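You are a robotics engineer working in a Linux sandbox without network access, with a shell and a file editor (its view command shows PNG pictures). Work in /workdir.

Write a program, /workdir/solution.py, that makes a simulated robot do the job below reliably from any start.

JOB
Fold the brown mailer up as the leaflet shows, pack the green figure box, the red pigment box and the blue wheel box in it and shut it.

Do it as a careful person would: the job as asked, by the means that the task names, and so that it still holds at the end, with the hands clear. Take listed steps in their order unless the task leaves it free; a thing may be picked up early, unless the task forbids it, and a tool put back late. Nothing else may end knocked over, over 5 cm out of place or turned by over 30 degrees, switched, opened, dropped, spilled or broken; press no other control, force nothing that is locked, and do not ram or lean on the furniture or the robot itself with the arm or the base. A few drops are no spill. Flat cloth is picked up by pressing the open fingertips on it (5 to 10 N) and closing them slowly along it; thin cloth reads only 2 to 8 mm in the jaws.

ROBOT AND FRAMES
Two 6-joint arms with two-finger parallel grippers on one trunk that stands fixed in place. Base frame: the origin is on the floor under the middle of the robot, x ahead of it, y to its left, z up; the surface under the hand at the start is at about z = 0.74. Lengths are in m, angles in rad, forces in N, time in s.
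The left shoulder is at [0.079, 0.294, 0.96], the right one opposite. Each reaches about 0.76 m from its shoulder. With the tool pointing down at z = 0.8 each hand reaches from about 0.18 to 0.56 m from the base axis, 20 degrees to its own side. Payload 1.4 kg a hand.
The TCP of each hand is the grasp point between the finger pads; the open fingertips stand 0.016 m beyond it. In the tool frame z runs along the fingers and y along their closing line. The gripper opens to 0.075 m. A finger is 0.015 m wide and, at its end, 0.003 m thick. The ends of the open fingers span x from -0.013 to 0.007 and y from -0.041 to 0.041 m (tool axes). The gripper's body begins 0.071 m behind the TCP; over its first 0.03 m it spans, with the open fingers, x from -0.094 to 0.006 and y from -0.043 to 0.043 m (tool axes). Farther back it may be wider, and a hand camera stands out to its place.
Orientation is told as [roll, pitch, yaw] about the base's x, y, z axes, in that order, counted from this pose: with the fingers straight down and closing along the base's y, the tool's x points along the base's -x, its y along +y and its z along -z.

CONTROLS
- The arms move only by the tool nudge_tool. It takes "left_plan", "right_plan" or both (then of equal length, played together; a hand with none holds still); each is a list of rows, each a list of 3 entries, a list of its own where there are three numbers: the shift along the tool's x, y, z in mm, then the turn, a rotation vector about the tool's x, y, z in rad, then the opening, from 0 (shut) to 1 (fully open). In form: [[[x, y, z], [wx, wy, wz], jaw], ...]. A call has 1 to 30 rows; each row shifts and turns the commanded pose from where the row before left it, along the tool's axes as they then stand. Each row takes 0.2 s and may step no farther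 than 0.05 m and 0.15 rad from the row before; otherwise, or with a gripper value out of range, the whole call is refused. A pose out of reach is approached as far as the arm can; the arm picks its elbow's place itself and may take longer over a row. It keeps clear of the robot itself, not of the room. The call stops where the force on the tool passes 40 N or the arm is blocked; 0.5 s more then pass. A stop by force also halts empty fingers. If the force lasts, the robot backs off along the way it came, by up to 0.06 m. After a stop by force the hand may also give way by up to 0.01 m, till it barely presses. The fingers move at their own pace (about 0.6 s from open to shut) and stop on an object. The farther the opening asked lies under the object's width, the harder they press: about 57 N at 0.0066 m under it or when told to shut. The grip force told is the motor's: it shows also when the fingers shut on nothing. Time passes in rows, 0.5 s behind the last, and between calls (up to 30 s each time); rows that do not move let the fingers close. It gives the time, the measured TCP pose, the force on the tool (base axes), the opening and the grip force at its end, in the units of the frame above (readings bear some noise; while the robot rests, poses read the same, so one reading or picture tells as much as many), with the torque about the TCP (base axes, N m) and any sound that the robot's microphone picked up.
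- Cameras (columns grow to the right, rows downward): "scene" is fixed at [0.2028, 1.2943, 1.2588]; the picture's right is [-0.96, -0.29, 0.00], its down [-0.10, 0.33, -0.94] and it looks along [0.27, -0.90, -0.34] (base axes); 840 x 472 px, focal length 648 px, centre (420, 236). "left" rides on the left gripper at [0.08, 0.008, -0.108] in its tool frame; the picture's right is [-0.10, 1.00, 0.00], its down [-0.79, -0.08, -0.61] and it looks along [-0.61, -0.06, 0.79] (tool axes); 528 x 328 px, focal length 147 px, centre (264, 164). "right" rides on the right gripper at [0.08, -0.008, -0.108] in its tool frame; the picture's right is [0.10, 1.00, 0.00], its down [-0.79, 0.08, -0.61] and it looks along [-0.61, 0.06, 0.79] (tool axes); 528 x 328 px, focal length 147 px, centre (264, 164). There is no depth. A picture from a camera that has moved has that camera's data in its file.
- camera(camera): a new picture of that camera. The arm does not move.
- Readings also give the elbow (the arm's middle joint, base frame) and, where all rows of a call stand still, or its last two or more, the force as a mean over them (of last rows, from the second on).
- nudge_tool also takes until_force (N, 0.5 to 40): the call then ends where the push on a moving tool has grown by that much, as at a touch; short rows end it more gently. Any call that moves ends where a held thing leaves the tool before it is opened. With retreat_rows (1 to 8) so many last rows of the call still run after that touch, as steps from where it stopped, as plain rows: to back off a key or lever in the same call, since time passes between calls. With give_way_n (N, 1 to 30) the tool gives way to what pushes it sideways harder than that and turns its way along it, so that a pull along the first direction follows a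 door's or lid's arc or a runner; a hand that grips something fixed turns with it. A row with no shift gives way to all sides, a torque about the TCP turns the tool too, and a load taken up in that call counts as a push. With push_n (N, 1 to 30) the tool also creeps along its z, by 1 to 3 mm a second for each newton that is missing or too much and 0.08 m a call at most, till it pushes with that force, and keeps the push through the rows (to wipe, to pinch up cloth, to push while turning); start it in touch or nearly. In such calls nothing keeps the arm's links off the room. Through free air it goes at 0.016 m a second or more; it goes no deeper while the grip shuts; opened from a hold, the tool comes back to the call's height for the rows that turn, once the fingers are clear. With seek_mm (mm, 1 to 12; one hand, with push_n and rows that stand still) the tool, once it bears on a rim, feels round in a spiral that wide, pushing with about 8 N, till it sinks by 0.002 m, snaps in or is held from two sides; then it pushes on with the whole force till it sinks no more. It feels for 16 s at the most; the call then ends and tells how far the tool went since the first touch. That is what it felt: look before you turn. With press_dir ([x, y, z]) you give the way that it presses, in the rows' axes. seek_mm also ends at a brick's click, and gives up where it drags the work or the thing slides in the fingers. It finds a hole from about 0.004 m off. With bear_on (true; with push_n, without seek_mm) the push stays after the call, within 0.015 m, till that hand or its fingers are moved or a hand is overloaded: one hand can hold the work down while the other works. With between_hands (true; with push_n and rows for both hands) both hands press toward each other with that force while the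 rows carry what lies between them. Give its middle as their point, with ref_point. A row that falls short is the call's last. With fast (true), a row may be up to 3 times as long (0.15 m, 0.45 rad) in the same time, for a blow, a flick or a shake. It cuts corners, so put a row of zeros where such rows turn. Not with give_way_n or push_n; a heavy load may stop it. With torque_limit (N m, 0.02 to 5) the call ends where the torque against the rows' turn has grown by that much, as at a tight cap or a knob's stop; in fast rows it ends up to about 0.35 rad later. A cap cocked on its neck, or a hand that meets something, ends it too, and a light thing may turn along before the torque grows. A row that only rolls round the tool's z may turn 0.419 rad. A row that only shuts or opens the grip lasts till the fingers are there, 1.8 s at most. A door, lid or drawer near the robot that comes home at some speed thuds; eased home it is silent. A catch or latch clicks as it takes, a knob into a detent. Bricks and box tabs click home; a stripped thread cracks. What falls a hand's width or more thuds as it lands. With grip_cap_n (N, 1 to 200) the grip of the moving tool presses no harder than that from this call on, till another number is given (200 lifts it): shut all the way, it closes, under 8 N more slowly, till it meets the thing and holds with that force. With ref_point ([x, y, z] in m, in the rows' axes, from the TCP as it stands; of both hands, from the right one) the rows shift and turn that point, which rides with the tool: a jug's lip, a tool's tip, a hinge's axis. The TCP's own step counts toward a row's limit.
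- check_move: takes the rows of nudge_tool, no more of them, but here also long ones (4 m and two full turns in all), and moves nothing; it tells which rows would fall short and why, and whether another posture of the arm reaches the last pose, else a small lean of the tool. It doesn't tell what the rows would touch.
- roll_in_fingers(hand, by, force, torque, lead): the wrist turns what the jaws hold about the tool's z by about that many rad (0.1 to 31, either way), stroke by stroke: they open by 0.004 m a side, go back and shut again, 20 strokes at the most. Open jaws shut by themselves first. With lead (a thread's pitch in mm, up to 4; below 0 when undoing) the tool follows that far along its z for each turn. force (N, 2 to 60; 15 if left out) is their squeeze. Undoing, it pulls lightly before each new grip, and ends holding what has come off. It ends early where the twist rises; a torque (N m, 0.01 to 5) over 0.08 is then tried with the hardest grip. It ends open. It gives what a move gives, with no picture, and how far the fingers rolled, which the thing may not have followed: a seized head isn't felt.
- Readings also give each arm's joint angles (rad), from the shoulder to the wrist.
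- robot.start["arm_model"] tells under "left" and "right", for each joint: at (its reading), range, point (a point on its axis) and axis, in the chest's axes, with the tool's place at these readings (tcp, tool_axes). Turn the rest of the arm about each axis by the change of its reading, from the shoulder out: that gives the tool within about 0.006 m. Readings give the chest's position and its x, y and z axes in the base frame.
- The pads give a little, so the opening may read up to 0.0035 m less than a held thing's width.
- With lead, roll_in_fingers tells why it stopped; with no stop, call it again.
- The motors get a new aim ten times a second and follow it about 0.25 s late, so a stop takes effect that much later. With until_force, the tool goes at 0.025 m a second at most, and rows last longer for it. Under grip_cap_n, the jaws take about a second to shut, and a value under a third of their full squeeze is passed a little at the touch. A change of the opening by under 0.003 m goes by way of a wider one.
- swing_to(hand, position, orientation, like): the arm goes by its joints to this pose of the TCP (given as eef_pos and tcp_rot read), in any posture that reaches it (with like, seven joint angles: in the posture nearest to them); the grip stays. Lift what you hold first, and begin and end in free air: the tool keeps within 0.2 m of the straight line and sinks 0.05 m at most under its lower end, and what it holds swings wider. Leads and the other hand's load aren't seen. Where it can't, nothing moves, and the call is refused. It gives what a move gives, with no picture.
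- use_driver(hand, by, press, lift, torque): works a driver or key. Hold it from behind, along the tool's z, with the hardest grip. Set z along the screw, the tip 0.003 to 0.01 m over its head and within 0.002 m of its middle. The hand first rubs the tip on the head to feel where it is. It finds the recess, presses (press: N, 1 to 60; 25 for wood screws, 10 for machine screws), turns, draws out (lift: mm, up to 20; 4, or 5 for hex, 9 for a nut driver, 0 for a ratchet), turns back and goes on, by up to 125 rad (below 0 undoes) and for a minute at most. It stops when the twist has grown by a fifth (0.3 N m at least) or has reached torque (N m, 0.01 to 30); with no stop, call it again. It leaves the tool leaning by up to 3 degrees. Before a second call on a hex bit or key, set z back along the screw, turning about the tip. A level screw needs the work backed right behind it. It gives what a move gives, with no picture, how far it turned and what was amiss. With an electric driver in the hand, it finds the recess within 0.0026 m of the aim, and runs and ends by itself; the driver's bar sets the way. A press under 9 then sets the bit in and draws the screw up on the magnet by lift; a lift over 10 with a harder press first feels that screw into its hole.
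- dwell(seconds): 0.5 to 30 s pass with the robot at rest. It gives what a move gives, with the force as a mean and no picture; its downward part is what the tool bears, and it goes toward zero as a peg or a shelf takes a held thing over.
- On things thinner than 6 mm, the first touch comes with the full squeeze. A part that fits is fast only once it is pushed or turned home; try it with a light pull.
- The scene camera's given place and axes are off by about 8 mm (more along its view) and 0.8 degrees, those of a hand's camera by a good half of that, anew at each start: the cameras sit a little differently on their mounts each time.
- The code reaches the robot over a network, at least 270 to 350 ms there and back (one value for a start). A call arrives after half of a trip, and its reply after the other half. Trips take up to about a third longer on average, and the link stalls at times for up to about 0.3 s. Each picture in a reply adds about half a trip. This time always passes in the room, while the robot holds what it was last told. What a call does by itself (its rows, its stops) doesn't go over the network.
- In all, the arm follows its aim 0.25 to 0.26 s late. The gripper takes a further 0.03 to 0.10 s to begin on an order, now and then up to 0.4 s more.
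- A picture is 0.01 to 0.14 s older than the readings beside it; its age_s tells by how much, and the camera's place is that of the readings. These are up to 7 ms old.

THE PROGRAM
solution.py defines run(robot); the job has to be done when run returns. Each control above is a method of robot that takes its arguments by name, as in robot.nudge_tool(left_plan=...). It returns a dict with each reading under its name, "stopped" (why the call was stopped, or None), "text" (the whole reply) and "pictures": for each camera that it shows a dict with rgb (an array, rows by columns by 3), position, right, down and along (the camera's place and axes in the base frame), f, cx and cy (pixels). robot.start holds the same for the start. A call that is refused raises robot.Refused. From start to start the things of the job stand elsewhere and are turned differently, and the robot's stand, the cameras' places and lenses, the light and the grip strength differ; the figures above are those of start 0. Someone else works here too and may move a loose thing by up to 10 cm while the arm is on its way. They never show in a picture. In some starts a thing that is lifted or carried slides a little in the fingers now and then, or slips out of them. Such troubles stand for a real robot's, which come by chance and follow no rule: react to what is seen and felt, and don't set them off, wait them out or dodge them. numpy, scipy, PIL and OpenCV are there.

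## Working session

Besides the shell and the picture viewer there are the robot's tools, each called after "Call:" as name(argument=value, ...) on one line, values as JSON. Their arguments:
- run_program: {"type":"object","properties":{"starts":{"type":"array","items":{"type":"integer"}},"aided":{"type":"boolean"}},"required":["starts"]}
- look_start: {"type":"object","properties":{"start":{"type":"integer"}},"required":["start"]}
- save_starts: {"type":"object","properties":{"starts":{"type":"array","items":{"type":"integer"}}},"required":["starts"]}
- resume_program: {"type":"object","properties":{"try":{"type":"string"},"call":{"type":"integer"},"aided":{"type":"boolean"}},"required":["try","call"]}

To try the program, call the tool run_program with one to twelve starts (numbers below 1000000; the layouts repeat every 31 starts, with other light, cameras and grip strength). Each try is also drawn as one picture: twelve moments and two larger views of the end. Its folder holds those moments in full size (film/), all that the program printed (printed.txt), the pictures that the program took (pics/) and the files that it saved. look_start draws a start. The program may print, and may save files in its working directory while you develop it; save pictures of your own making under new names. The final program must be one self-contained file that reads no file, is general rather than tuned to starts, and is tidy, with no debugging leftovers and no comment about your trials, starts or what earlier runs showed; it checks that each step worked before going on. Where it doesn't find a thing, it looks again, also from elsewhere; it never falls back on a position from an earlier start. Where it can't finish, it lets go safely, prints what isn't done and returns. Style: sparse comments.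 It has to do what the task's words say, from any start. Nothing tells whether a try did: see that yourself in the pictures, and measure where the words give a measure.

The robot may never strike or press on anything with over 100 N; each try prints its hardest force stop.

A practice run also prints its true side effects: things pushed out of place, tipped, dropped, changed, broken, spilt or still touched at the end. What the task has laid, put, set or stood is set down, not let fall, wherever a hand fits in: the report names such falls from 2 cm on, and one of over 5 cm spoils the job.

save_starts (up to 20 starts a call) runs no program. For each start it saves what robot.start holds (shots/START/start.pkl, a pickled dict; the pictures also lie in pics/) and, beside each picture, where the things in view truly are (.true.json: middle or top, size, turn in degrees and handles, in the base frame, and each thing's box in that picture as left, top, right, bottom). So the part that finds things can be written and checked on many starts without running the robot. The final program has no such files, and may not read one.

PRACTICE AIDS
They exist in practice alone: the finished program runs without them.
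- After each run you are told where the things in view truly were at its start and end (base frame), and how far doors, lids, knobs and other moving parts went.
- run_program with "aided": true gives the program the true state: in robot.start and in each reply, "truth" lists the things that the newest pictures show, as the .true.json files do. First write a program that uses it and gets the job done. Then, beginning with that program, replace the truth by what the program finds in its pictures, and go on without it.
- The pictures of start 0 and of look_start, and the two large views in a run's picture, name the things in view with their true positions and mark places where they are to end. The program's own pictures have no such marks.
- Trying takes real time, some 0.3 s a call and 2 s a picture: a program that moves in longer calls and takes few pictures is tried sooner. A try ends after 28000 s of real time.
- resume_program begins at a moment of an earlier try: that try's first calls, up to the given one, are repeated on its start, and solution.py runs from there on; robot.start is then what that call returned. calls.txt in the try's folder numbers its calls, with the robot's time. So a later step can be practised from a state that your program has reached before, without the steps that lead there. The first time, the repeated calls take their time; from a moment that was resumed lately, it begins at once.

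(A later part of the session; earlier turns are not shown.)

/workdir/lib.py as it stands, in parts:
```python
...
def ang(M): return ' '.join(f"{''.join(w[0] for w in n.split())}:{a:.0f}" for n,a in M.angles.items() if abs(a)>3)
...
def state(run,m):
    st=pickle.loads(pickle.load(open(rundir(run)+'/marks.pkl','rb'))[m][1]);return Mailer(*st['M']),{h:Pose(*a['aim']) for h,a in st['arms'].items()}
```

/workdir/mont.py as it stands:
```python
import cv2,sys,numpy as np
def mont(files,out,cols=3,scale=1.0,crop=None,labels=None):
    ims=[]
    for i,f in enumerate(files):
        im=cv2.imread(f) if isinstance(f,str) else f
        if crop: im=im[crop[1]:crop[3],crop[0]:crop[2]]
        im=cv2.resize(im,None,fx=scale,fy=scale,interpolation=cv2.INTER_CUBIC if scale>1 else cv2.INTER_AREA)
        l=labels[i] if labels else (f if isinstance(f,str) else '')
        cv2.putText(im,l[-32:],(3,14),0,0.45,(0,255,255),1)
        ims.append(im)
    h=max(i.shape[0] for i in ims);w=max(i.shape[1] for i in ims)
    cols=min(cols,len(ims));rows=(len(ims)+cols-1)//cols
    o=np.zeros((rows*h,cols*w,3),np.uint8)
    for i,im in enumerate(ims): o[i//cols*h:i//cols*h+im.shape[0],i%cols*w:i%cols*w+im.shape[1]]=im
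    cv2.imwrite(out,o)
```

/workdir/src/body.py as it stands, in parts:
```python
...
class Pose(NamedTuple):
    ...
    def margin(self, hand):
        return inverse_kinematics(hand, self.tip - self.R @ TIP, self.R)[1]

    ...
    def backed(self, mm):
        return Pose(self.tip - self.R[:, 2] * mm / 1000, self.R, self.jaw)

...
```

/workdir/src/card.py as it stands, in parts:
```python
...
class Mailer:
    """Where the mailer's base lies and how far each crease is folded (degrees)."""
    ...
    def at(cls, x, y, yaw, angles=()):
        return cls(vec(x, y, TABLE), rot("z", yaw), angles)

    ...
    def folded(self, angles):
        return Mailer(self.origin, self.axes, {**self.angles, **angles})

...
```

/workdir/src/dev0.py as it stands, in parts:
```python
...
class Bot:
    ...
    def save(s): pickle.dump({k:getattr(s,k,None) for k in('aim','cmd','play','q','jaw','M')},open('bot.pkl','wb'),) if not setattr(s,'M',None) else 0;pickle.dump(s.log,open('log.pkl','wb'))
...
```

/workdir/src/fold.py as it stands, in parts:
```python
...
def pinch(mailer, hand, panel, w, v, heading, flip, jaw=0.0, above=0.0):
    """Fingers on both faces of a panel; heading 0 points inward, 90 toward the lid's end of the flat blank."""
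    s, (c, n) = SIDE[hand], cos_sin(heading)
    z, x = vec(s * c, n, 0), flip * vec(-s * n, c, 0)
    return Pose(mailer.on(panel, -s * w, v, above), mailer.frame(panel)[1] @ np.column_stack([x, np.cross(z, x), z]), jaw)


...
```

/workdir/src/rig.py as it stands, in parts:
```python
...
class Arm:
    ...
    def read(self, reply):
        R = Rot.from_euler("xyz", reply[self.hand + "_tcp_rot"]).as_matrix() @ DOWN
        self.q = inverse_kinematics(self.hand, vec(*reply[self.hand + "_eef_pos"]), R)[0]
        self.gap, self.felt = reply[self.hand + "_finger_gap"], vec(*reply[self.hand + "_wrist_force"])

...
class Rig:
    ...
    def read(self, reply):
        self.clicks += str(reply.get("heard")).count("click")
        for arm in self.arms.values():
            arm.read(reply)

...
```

Call:
resume_program(try="072_start21", call=263, aided=true)

```text
start 21: the program ran to its end; ended at 646 s after 2 calls; force stops 0; side effects: mailer left back ear is still touched; mailer right side is still touched; picture: runs/073_start21/film.png
truly, at the start (base frame, m): brown mailer middle [0.433, 0.253, 0.741], turned -86.0 degrees; green figure box middle [0.36, -0.09, 0.748], turned -18.0 degrees; brown mailer inside top [0.437, 0.253, 0.743], turned -86.0 degrees; red pigment box middle [0.724, -0.081, 0.748], turned 67.0 degrees; blue wheel box middle [0.598, -0.004, 0.748], turned -85.0 degrees; brown mailer front wall middle [0.335, 0.246, 0.741], turned to 0.0 degrees (shut 90.0, open 0.0); brown mailer left front ear middle [0.327, 0.373, 0.741], turned to -0.0 degrees (shut 90.0, open 0.0); brown mailer right front ear middle [0.346, 0.118, 0.741], turned to -0.0 degrees (shut 90.0, open 0.0); brown mailer left outer wall middle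 [0.423, 0.392, 0.741], turned to 0.0 degrees (shut 90.0, open 0.0); brown mailer right outer wall middle [0.443, 0.113, 0.741], turned to 0.0 degrees (shut 90.0, open 0.0); brown mailer left wall top middle [0.42, 0.432, 0.741], turned to 0.0 degrees (shut 90.0, open 0.0); brown mailer back wall middle [0.531, 0.26, 0.741], turned to -0.0 degrees (shut 90.0, open 0.0); brown mailer right wall top middle [0.446, 0.073, 0.741], turned to 0.0 degrees (shut 90.0, open 0.0); brown mailer right inner wall middle [0.449, 0.034, 0.741], turned to 0.0 degrees (shut 90.0, open 0.0); brown mailer left inner wall middle [0.417, 0.471, 0.741], turned to 0.0 degrees (shut 90.0, open 0.0); brown mailer left back ear middle [0.52, 0.387, 0.741], turned to 0.0 degrees (shut 90.0, open 0.0)
truly, at the end (base frame, m): brown mailer middle [0.468, 0.009, 0.741], turned -87.0 degrees; green figure box middle [0.351, -0.327, 0.748], turned 0.0 degrees; red pigment box middle [0.57, -0.326, 0.748], turned 0.0 degrees; blue wheel box middle [0.459, -0.326, 0.748], turned -2.0 degrees; brown mailer left back ear middle [0.496, 0.11, 0.776], turned to 91.5 degrees (shut 90.0, open 0.0); brown mailer right front ear middle [0.436, -0.093, 0.779], turned to 89.5 degrees (shut 90.0, open 0.0); brown mailer right wall top middle [0.474, -0.091, 0.815], turned to 83.3 degrees (shut 90.0, open 0.0); brown mailer left outer wall middle [0.46, 0.149, 0.741], turned to -0.0 degrees (shut 90.0, open 0.0); brown mailer left front ear middle [0.396, 0.133, 0.776], turned to 0.3 degrees (shut 90.0, open 0.0); brown mailer right inner wall middle [0.474, -0.087, 0.779], turned to 96.1 degrees (shut 90.0, open 0.0); brown mailer right outer wall middle [0.474, -0.095, 0.778], turned to 89.7 degrees (shut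 90.0, open 0.0); brown mailer back wall middle [0.529, 0.012, 0.778], turned to 91.0 degrees (shut 90.0, open 0.0); brown mailer front wall middle [0.403, 0.005, 0.778], turned to 83.9 degrees (shut 90.0, open 0.0); brown mailer left wall top middle [0.458, 0.188, 0.742], turned to 1.0 degrees (shut 90.0, open 0.0); brown mailer left lid wing middle [0.55, 0.133, 0.867], turned to 0.1 degrees (shut 90.0, open 0.0); brown mailer lid middle [0.557, 0.014, 0.867], turned to -30.0 degrees (shut 90.0, open 0.0)
truly, parts that move: brown mailer front wall turns from 90 (shut) to 0 (open) degrees: 0 at the start, 0 to 87.7 on the way, 83.9 at the end; brown mailer left front ear turns from 90 (shut) to 0 (open) degrees: -0 at the start, -0 to 0.4 on the way, 0.3 at the end; brown mailer right front ear turns from 90 (shut) to 0 (open) degrees: -0 at the start, -0 to 91.2 on the way, 89.5 at the end; brown mailer left outer wall turns from 90 (shut) to 0 (open) degrees: 0 at the start, 0 to 2.2 on the way, -0 at the end; brown mailer right outer wall turns from 90 (shut) to 0 (open) degrees: 0 at the start, 0 to 89.9 on the way, 89.7 at the end; brown mailer left wall top turns from 90 (shut) to 0 (open) degrees: 0 at the start, 0 to 6 on the way, 1 at the end; brown mailer back wall turns from 90 (shut) to 0 (open) degrees: -0 at the start, -0 to 92.2 on the way, 91 at the end; brown mailer right wall top turns from 90 (shut) to 0 (open) degrees: 0 at the start, 0 to 83.4 on the way, 83.3 at the end
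```

```bash
cd /workdir && ./lg 70
```

```text
# runs/073_start21
start fw:87 rfe:90 row:90 bw:91 rwt:83 riw:96 lbe:120 rbe:90 l:-30 rlw:8 M:457,19,-89,0
 TXT left hand out of reach, approached as far as the arm can: row 11 (row 11: the arm would meet the other arm; short by 0.011 m and 0.0 rad)
release L-80,25,40 e0,0,0 F1,-0,-1 g34 fw:84 lbe:92 M:468,9,-87,0
TROUBLE an arm fell short ['main:1276', 'release:1043']
== end 265 t645.5
```

```bash
cd /workdir && ./x 'spy.quiet=1;release(c,"right",70);rest(c,["right"]);release(c,"left",80);rest(c,["left"]);hold_side(c,"right");mark("r");fold_ear(c,"left","front");fold_ear(c,"left","back");mark("s");raise_side(c,"left");spy.quiet=0;roll_side(c,"left");seat_side(c,"left");release(c,"left",70);release(c,"right",70);rest(c);c.observe(["left","right","scene"])' -r 072:end
```

```text
resume 072_start21 263
```

Call:
resume_program(try="072_start21", call=263, aided=true)

```text
start 21: the program ran to its end; ended at 761 s after 50 calls; force stops 0; side effects: none; picture: runs/074_start21/film.png
truly, at the start (base frame, m): brown mailer middle [0.433, 0.253, 0.741], turned -86.0 degrees; green figure box middle [0.36, -0.09, 0.748], turned -18.0 degrees; brown mailer inside top [0.437, 0.253, 0.743], turned -86.0 degrees; red pigment box middle [0.724, -0.081, 0.748], turned 67.0 degrees; blue wheel box middle [0.598, -0.004, 0.748], turned -85.0 degrees; brown mailer front wall middle [0.335, 0.246, 0.741], turned to 0.0 degrees (shut 90.0, open 0.0); brown mailer left front ear middle [0.327, 0.373, 0.741], turned to -0.0 degrees (shut 90.0, open 0.0); brown mailer right front ear middle [0.346, 0.118, 0.741], turned to -0.0 degrees (shut 90.0, open 0.0); brown mailer left outer wall middle [0.423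, 0.392, 0.741], turned to 0.0 degrees (shut 90.0, open 0.0); brown mailer right outer wall middle [0.443, 0.113, 0.741], turned to 0.0 degrees (shut 90.0, open 0.0); brown mailer left wall top middle [0.42, 0.432, 0.741], turned to 0.0 degrees (shut 90.0, open 0.0); brown mailer back wall middle [0.531, 0.26, 0.741], turned to -0.0 degrees (shut 90.0, open 0.0); brown mailer right wall top middle [0.446, 0.073, 0.741], turned to 0.0 degrees (shut 90.0, open 0.0); brown mailer right inner wall middle [0.449, 0.034, 0.741], turned to 0.0 degrees (shut 90.0, open 0.0); brown mailer left inner wall middle [0.417, 0.471, 0.741], turned to 0.0 degrees (shut 90.0, open 0.0); brown mailer left back ear middle [0.52, 0.387, 0.741], turned to 0.0 degrees (shut 90.0, open 0.0)
truly, at the end (base frame, m): brown mailer middle [0.467, 0.002, 0.741], turned -86.0 degrees; green figure box middle [0.351, -0.327, 0.748], turned 0.0 degrees; brown mailer inside top [0.47, 0.002, 0.743], turned -86.0 degrees; red pigment box middle [0.57, -0.326, 0.748], turned 0.0 degrees; blue wheel box middle [0.459, -0.326, 0.748], turned -2.0 degrees; brown mailer right wall top middle [0.474, -0.098, 0.815], turned to 81.8 degrees (shut 90.0, open 0.0); brown mailer right lid wing middle [0.566, -0.11, 0.868], turned to 8.5 degrees (shut 90.0, open 0.0); brown mailer right outer wall middle [0.474, -0.101, 0.778], turned to 89.7 degrees (shut 90.0, open 0.0); brown mailer right inner wall middle [0.473, -0.094, 0.78], turned to 97.6 degrees (shut 90.0, open 0.0); brown mailer left wall top middle [0.459, 0.102, 0.815], turned to 82.2 degrees (shut 90.0, open 0.0); brown mailer left lid wing middle [0.552, 0.128, 0.866], turned to 0.1 degrees (shut 90.0, open 0.0); brown mailer left front ear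 middle [0.422, 0.099, 0.779], turned to 89.5 degrees (shut 90.0, open 0.0); brown mailer left outer wall middle [0.459, 0.105, 0.778], turned to 89.6 degrees (shut 90.0, open 0.0); brown mailer left inner wall middle [0.46, 0.098, 0.779], turned to 97.2 degrees (shut 90.0, open 0.0); brown mailer front wall middle [0.401, -0.003, 0.778], turned to 84.0 degrees (shut 90.0, open 0.0); brown mailer lid middle [0.561, 0.009, 0.866], turned to -29.9 degrees (shut 90.0, open 0.0)
truly, parts that move: brown mailer front wall turns from 90 (shut) to 0 (open) degrees: 0 at the start, 0 to 87.7 on the way, 84 at the end; brown mailer left front ear turns from 90 (shut) to 0 (open) degrees: -0 at the start, -0 to 166.6 on the way, 89.5 at the end; brown mailer right front ear turns from 90 (shut) to 0 (open) degrees: -0 at the start, -0 to 89.7 on the way, 89.5 at the end; brown mailer left outer wall turns from 90 (shut) to 0 (open) degrees: 0 at the start, 0 to 90.4 on the way, 89.6 at the end; brown mailer right outer wall turns from 90 (shut) to 0 (open) degrees: 0 at the start, 0 to 90 on the way, 89.7 at the end; brown mailer left wall top turns from 90 (shut) to 0 (open) degrees: 0 at the start, 0 to 82.2 on the way, 82.2 at the end; brown mailer back wall turns from 90 (shut) to 0 (open) degrees: -0 at the start, -0 to 90.9 on the way, 88.5 at the end; brown mailer right wall top turns from 90 (shut) to 0 (open) degrees: 0 at the start, 0 to 83.3 on the way, 81.8 at the end
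```

```bash
cd /workdir && ./lg 70
```

```text
# runs/074_start21
start fw:88 rfe:90 row:90 bw:91 rwt:83 riw:96 lbe:120 rbe:90 l:-30 rlw:8 M:457,19,-89,0
release L-61,-11,65 e-3,-3,-5 F1,0,-0 g33 fw:84 lbe:71 M:464,2,-86,0
 est-true 0.4,3.8,0.6 riw-6 liw-4 s0.76
== r 275 t670.4
 est-true 0.6,5.6,0.8 row-3 lwt+5 riw-6 lbe+42 s0.89
fold_ear L-84,-59,89 e1,-0,-1 F0,1,-1 lfe:91
 est-true 0.9,5.3,0.4 lwt+6 riw-6 s0.89
fold_ear L-71,8,91 e-1,-1,-1 F-1,0,-0 bw:88 lbe:87
== s 287 t701.4
 est-true 1.4,5.6,0.5 lwt+6 riw-5 s0.89
carry_to R110,1,42 e-1,2,1 F0,-1,6 g8.8 M:464,-1,-85,12
raise_side L-232,9,-32 e-0,-1,-1 F-1,1,-0 g28 low:5 lwt:2 liw:2
raise_side R89,0,41 e-3,2,0 F-2,-1,13 g8.8 low:20 lwt:9 liw:8 M:464,2,-85,1
raise_side L-260,7,76 e2,-0,-1 F2,-1,0 g28 low:26 lwt:1 liw:1
 est-true -0.1,3.6,-0.1 lwt+5 rwt-3 riw-4 liw-5 s0.89
roll_side L-99,13,41 e0,3,4 F-0,0,1 g11 low:90 lwt:69 liw:108 lbe:90
 TXT heard: click, click
 TXT stopped in row 8 (left hand): the held thing left the tool; the commanded pose is now the measured one
seat_side L-97,14,30 e3,4,-1 F0,5,11 g9.5 R98,3,43 e-1,3,1 F0,0,7 g8.8 lwt:82 liw:98 M:467,1,-86,0
seat_side L-97,14,30 e3,4,-1 F0,5,11 g9.5 
seat_side L-95,13,29 e5,3,-2 F2,4,11 g14 
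release L-99,-43,78 e1,-3,-2 F-0,1,-1 g34 
release R100,-38,99 e0,-3,-3 F-1,1,0 g34 
 est-true -1.7,5.6,0.3 lfe-6 rfe-7 low+4 lwt+10 rwt-4 liw-3 lbe-3 s0.79
== end 313 t759.8
```

```bash
cd /workdir
mkdir -p bak && cp -r src bak/src_074; python - <<'E'
from PIL import Image
import glob
f=sorted(glob.glob('runs/074_start21/pics/*scene.png'))[-1]
Image.open(f).crop((130,70,610,340)).resize((960,540)).save('v/a.png')
E
cat src/see.py
```

```text
BALL = np.array([unit((x, y, z)) for x in (-1, 0, 1) for y in (-1, 0, 1) for z in (-1, 0, 1) if x or y or z])


class View:
    """A picture with the camera's pose; R's columns are the picture's right, down and along."""

    def __init__(self, name, picture):
        self.name, self.rgb = name, picture["rgb"]
        self.given = vec(*picture["position"]), np.column_stack([picture[k] for k in ("right", "down", "along")])
        self.p, self.R = self.given
        self.q, self.sensitivity = None, np.eye(6)
        self.f, self.centre = picture["f"], vec(picture["cx"], picture["cy"]) - 0.5
        self.log = np.log(cv2.GaussianBlur(self.rgb.astype(np.float32), (0, 0), 0.6) + 6)
        self.hidden = np.zeros(self.rgb.shape[:2], np.uint8)

    def mount(self, q, flex):
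        p, R, _, _ = forward_kinematics(self.name, q)
        self.q, self.given = q + flex, ((self.p - p) @ R, R.T @ self.R)

    def correct(self, errors, slack=np.zeros(6)):
        """Places the camera for these errors of its joints and its mount."""
        p, R = self.given[0] + errors[-6:-3], turn(errors[-3:]) @ self.given[1]
        if self.q is not None:
            tcp, tool, joints, axes = forward_kinematics(self.name, self.q + errors[:6])
            p, R = tcp + tool @ p, tool @ R
            self.sensitivity = np.hstack([np.hstack([np.cross(axes, p - joints), axes]).T, block_diag(tool, tool)])
        self.p, self.R = p + slack[:3], turn(slack[3:]) @ R

    def gradient(self, points, directions):
        """How each point's pixel moves along its direction as the point moves."""
        local = (points - self.p) @ self.R
        deeper = -(directions * local[:, :2]).sum(1) / local[:, 2]
        return np.column_stack([directions, deeper]) * self.f / local[:, 2:] @ self.R.T

    def project(self, points):
        local = (points - self.p) @ self.R
        return self.centre + self.f * local[..., :2] / np.maximum(local[..., 2:], 1e-4)

    def sample(self, image, pixels, outside=0.0):
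        if not len(pixels):
            return np.zeros(pixels.shape[:-1] + image.shape[2:])
        flat = np.clip(pixels, -9, 4000).astype(np.float32).reshape(len(pixels), -1, 2)
        values = cv2.remap(image, flat, None, cv2.INTER_LINEAR, borderValue=[outside] * 3)
        return values.reshape(pixels.shape[:-1] + image.shape[2:])

    def hide_arm(self, hand, pose):
        own = hand == self.name
        for points, radius in arm_parts(hand, pose)[:-2 if own else None]:
            skin = (points[:, None] + BALL * (radius + (0.003 if own else 0.009))).reshape(-1, 3)
            skin = skin[(skin - self.p) @ self.R[:, 2] > 0.01]
            if len(skin):
                cv2.fillConvexPoly(self.hidden, cv2.convexHull(self.project(skin).astype(np.int32)), 1)

    def balance(self):
        """Takes out the colour cast: the table is the least red of the large bright areas under the hands."""
        grid = np.stack(np.meshgrid(np.arange(0.2, 0.8, 0.01), np.arange(-0.45, 0.55, 0.01), [TABLE]), -1).reshape(-1, 3)
        pixels = self.project(grid)
        colours = self.sample(cv2.blur(self.log, (5, 5)), pixels)[self.sample(self.hidden, pixels, 1) == 0]
        if len(colours) < 50:
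            colours = self.log[::8, ::8].reshape(-1, 3)
        colours = colours[colours[:, 1] > np.percentile(colours[:, 1], 90) - 0.8]
        warmth = colours[:, 0] - colours[:, 2]
        self.log = self.log - np.median(colours[warmth < np.percentile(warmth, 10) + 0.12], axis=0).astype(np.float32)


def cardness(colour):
    """1 for the card's brown, 0 for table, wall, robot and boxes; takes balanced log colours."""
    red, yellow = colour[..., 0] - colour[..., 1], colour[..., 1] - colour[..., 2]
    return np.clip(np.minimum.reduce([(red - 0.08) / 0.07, (0.52 - red) / 0.1, (yellow - 0.08) / 0.08,
                                      (colour[..., 0] + 1.9) / 0.3]), 0, 1)


def outline_samples():
    """Points along every panel's edges: panel number, flat point, outward normal, panel across a crease or -1."""
    rows = []
    for i, (_, _, _, outline) in enumerate(PANELS.values()):
        corners = np.array(outline, float)
        for a, b in zip(corners, np.roll(corners, -1, 0)):
            count = int(np.linalg.norm(b - a) / 7)
            normal = unit([b[1] - a[1], a[0] - b[0]])
            for k in range(count):
                point = a + (b - a) * (k + 0.5) / count
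                notch, tab = point[1] < -130 and abs(point[0]) < 16, abs(point[0]) > 253 and 16 < abs(point[1]) < 48
                if not notch and not tab:
                    across = [j for j in range(len(PANELS)) if beyond(j, point + normal * 0.3) < 0]
                    rows.append((i, *point, *normal, across[0] if across else -1))
    rows = np.array(rows)
    pad = ((0, 0), (0, 1))
    return rows[:, 0].astype(int), np.pad(rows[:, 1:3], pad) / 1000, np.pad(rows[:, 3:5], pad), rows[:, 5].astype(int)


EDGE_PANEL, EDGE_POINT, EDGE_NORMAL, EDGE_ACROSS = outline_samples()


def first_hit(frames, eye, points):
    """For rays from the eye through the points: the share of the way at which each meets card, and which panel."""
    nearest, which = np.full(len(points), np.inf), np.full(len(points), -1)
    for i, (p, R) in enumerate(zip(*frames)):
        start, ray = (eye - p) @ R, (points - eye) @ R
        share = (np.sign(start[2]) * 0.0015 - start[2]) / (ray[:, 2] + 1e-12)
        hit = (share > 0) & (share < nearest) & (beyond(i, (start[:2] + ray[:, :2] * share[:, None]) * 1000) < 0.3)
        nearest[hit], which[hit] = share[hit], i
    return nearest, which


def carry(frames, panels, flat):
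    return frames[0][panels] + np.einsum("nij,nj->ni", frames[1][panels], flat)


def visible_edges(view, frames):
    """Edge samples that the view should show: panel, flat point, pixel, outward normal, whether no card lies behind."""
    normals = frames[1][EDGE_PANEL, :, 2]
    sight = view.p - carry(frames, EDGE_PANEL, EDGE_POINT)
    facing = (sight * normals).sum(1) / np.linalg.norm(sight, axis=1)
    flat = EDGE_POINT + np.outer(np.sign(facing), (0, 0, 0.0015))
    points = carry(frames, EDGE_PANEL, flat)
    pixels = view.project(points)
    along = view.project(carry(frames, EDGE_PANEL, flat + np.cross(EDGE_NORMAL, (0, 0, 0.001)))) - pixels
    inward = view.project(carry(frames, EDGE_PANEL, flat - EDGE_NORMAL * 0.001)) - pixels
    out = along[:, ::-1] * (1, -1) / (np.linalg.norm(along, axis=1)[:, None] + 1e-9)
    out *= -np.sign((out * inward).sum(1))[:, None]
    bent = (EDGE_ACROSS < 0) | ((normals * frames[1][EDGE_ACROSS, :, 2]).sum(1) < 0.8)
    keep = bent & (np.abs(facing) > 0.15) & (first_hit(frames, view.p, points)[0] > 0.985)
    for shift in (-4, 4):
        keep &= view.sample(view.hidden, pixels + out * shift, 1) == 0
    rays = np.column_stack([(pixels + out * 3 - view.centre)[keep] / view.f, np.ones(keep.sum())]) @ view.R.T
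    alone = first_hit(frames, view.p, view.p + rays)[1] < 0
    return EDGE_PANEL[keep], flat[keep], pixels[keep], out[keep], alone


def edge_profiles(view, pixels, out, alone, reach):
    """How much each place within reach pixels across a predicted edge looks like the end of a card face."""
    steps = np.arange(-reach - 3, reach + 3.1, 0.5)
    line = pixels[:, None] + out[:, None] * steps[:, None]
    colour = np.mean([view.sample(view.log, line + (out[:, ::-1] * (k, -k))[:, None]) for k in (-1.5, 0, 1.5)], axis=0)
    card = cardness(colour)
    change = np.exp(colour[:, 8:-4] / 2) - np.exp(colour[:, 4:-8] / 2)
    strength = np.linalg.norm(change, axis=2) + 3 * np.linalg.norm(change - change.mean(2, keepdims=True), axis=2)
    inside, outside = (card[:, :-12] + card[:, 2:-10]) / 2, (card[:, 12:] + card[:, 10:-2]) / 2
    free = view.sample(view.hidden, line, 1) == 0
    score = strength / (strength + 0.15) * inside * (1 - 0.8 * outside * alone[:, None])
    return steps[6:-6], score * free[:, 12:] * free[:, :-12]


def match_edges(view, frames, reach):
    """Pairs model edge samples with edges in the picture: panel, flat point, pixel, normal, weight."""
    panels, flat, pixels, out, alone = visible_edges(view, frames)
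    if reach > 8:
        panels, flat, pixels, out, alone = (a[alone] for a in (panels, flat, pixels, out, alone))
    if not len(panels):
        return panels, flat, pixels, out, np.zeros(0)
    steps, score = edge_profiles(view, pixels, out, alone, reach)
    best = np.argmax(score * np.exp(-0.25 * (steps / reach) ** 2), axis=1)
    weight = score[np.arange(len(best)), best]
    return panels, flat, pixels + out * steps[best, None], out, weight * (weight > 0.25) * np.where(alone, 1, 0.5)


def agreement(views, mailer):
    """How well the pictures bear out the edges that this state of the mailer would show."""
    frames, total = mailer.frames(), 0.0
    for view in views:
        _, _, pixels, out, alone = visible_edges(view, frames)
        if len(pixels):
            total += (edge_profiles(view, pixels, out, alone, 2)[1].max(1) - np.where(alone, 0.4, 0.25)).sum()
    return total


def find_blank(views):
    """The flat blank's rough place, by matching its outline with the card seen on the table."""
    cell, corner, half = 0.006, vec(-0.25, -0.6), 60
    grid = np.stack(np.meshgrid(np.arange(230), np.arange(250)), -1) * cell + corner
    seen = np.zeros(grid.shape[:2], np.float32)
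    for view in views:
        pixels = view.project(np.dstack([grid, np.full(seen.shape, TABLE)]))
        seen += (2 * cardness(view.sample(view.log, pixels)) - 1) * (view.sample(view.hidden, pixels, 1) == 0)
    found = []
    for yaw in range(-180, 180, 3):
        shape = np.zeros((2 * half + 1,) * 2, np.float32)
        for *_, outline in PANELS.values():
            cv2.fillConvexPoly(shape, np.int32(np.round(outline @ rot("z", yaw)[:2, :2].T / 1000 / cell + half)), 1)
        pattern = 2.5 * shape - 1.5 * cv2.dilate(shape, np.ones((11, 11)))
        _, score, _, at = cv2.minMaxLoc(cv2.matchTemplate(np.clip(seen, -1, 1), pattern, cv2.TM_CCORR))
        found.append((score, *(corner + (vec(*at) + half) * cell), yaw))
    return Mailer.at(*max(found)[1:])


BOXES = {"green figure box": (100, 55), "red pigment box": (90, 50), "blue wheel box": (80, 46)}
BOX_HEIGHT = 16


def box_colour(name, colour):
    r, g, b = np.moveaxis(colour, -1, 0)
    tests = {"green": (g - r > 0.14) & (g - b > 0.09), "red": r - g > 0.22 + 1.7 * np.abs(g - b),
             "blue": (b - r > 0.25) & (b - g > 0.15)}
    return tests[name.split()[0]] & (colour.max(-1) > -1.5)


def footprint(place, size, margin=0.0):
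    corners = vec((1, 1), (-1, 1), (-1, -1), (1, -1)) * (vec(*size) / 2 + margin) / 1000
    return place[:2] + corners @ rot("z", place[2])[:2, :2].T


def find_box(view, name, floor=TABLE):
    """A box's place (x, y, yaw) if the view shows the whole of it lying at that height, else None."""
    size, cell, corner = vec(*BOXES[name]), 0.0015, vec(0.12, -0.52)
    grid = np.stack(np.meshgrid(np.arange(500), np.arange(600)), -1) * cell + corner
    pixels = view.project(np.dstack([grid, np.full(grid.shape[:2], floor + BOX_HEIGHT / 1000)]))
    coloured = view.sample(np.float32(box_colour(name, view.log) & (view.hidden == 0)), pixels) > 0.5
    coloured = cv2.morphologyEx(np.uint8(coloured), cv2.MORPH_CLOSE, cv2.getStructuringElement(cv2.MORPH_ELLIPSE, (15, 15)))
    found = []
    for contour in cv2.findContours(coloured, cv2.RETR_EXTERNAL, cv2.CHAIN_APPROX_SIMPLE)[0]:
        if cv2.contourArea(contour) * (cell * 1000) ** 2 > 0.4 * size.prod():
            top = cv2.convexHull(contour)[:, 0] * cell + corner
            bottom = view.p[:2] + (top - view.p[:2]) * (view.p[2] - floor) / (view.p[2] - floor - BOX_HEIGHT / 1000)
            area, both = cv2.intersectConvexConvex(np.float32(top * 1000), np.float32(bottom * 1000))
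            if area > 0:
                centre, sides, yaw = cv2.minAreaRect(both)
                misfit = np.abs(sorted(sides, reverse=True) - size + 3).max()
                found.append((misfit, centre[0] / 1000, centre[1] / 1000, yaw - 90 * (sides[0] < sides[1])))
    return vec(*min(found)[1:]) if found and min(found)[0] < 17 else None
```

View /workdir/v/a.png

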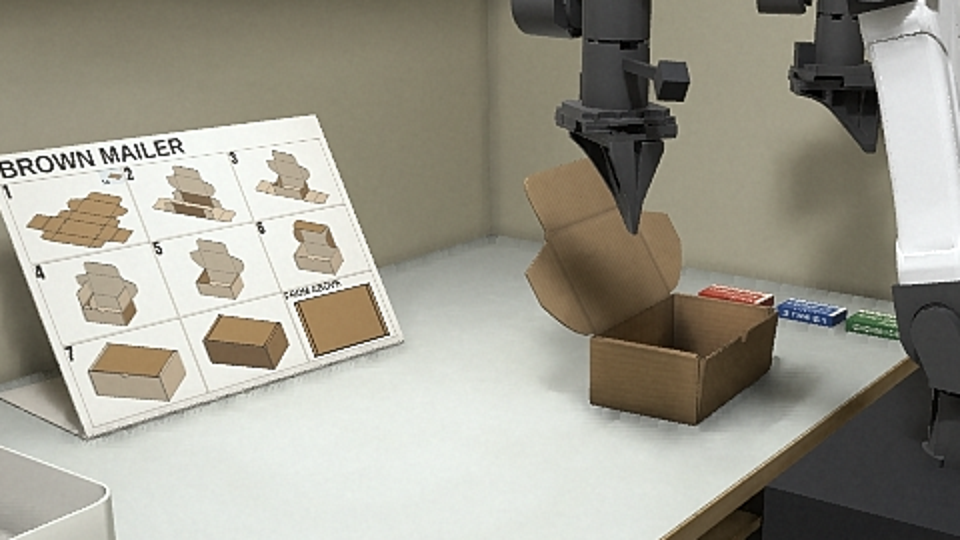

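```bash
cd /workdir
cat > /tmp/a.py <<'E'
exec(open('/workdir/lib.py').read())
M,A=state('074','end');print(ang(M))
for x in (.37,.41,.45):
  for lid in (-30,-15,0):
    o=[]
    for flip in (1,-1):
      for h in (-15,-30,-45,-60,-75):
        m=Mailer.at(x,0,-90,M.angles).folded({'lid':lid,'left lid wing':90});p=pinch(m,'left','tuck flap',60,295,h,flip,.6)
        o.append('%d'%(100*min(p.margin('left'),p.backed(50).margin('left'))))
      o.append('|')
    print(x,lid,*o)
print(pinch(m,'left','tuck flap',60,295,-45,1,.6).R)
E
python /tmp/a.py
```

```text
fw:85 bw:89 l:-31 lfe:83 lbe:86 low:93 lwt:82 liw:94 rfe:82 rbe:82 rlw:8 row:87 rwt:78 riw:95
0.37 -30 -14 -54 -88 -159 -228 | -45 -109 -179 -246 -306 |
0.37 -15 0 8 -17 -48 -92 | 16 -16 -46 -104 -161 |
0.37 0 -1 17 19 16 -7 | 23 44 25 0 -35 |
0.41 -30 -46 -85 -156 -230 -301 | -104 -178 -251 -320 -381 |
0.41 -15 3 -13 -40 -92 -153 | -9 -46 -105 -165 -223 |
0.41 0 2 20 22 3 -37 | 23 33 10 -26 -68 |
0.45 -30 -85 -154 -229 -306 -380 | -175 -252 -328 -399 -461 |
0.45 -15 -13 -42 -96 -156 -218 | -51 -110 -170 -231 -289 |
0.45 0 6 22 9 -27 -58 | 23 15 -18 -66 -120 |
[[ 0.  -1.  -0. ]
 [-0.7 -0.  -0.7]
 [ 0.7  0.  -0.7]]
```

```bash
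cd /workdir && cat parts && wc -l src/*.py && cat x && cat lg
```

```text
kin card body see rig track prep fold
   92 src/body.py
   92 src/card.py
   24 src/clear.py
   91 src/dev.py
  107 src/dev0.py
   56 src/dev1.py
   12 src/dev2.py
  243 src/fold.py
   79 src/kin.py
  216 src/prep.py
  138 src/rig.py
  222 src/see.py
   25 src/steps.py
   99 src/track.py
 1496 total
#!/usr/bin/env python
"""./x 'body of main(c)' [-r RUN:mark] [-s fn,fn] [-d dry args...]"""
import sys,os,glob,pickle,base64
a=sys.argv[1:];dry=a[a.index('-d')+1:] if '-d' in a else None;a=a[:a.index('-d')] if dry is not None else a;R=None
if '-r' in a:
    run,m=a[a.index('-r')+1].split(':');d=glob.glob(f'runs/{run}*')[0];n,st=pickle.load(open(d+'/marks.pkl','rb'))[m];R=(n,base64.b64encode(st));print('resume',d[5:],n)
S=[s[:12] for s in a[a.index('-s')+1].split(',')] if '-s' in a else []
src=''.join(open(f'src/{f}.py').read() for f in open('parts').read().split()+['dev'])
open('solution.py','w').write(src+f'RESUME={R}\nSPLIT={S}\ndef main(c):\n    '+a[0].replace('\n','\n    ')+'\n')
if dry is not None: os.execvp('python',['python','dry.py']+dry)
#!/bin/sh
# ./lg [tail lines] [run]: logs of the newest run call
n=${2:-$(ls runs | tail -1 | cut -c1-3)}; for d in runs/${n}*; do echo "# $d"; tail -n ${1:-60} $d/log.txt; done
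```

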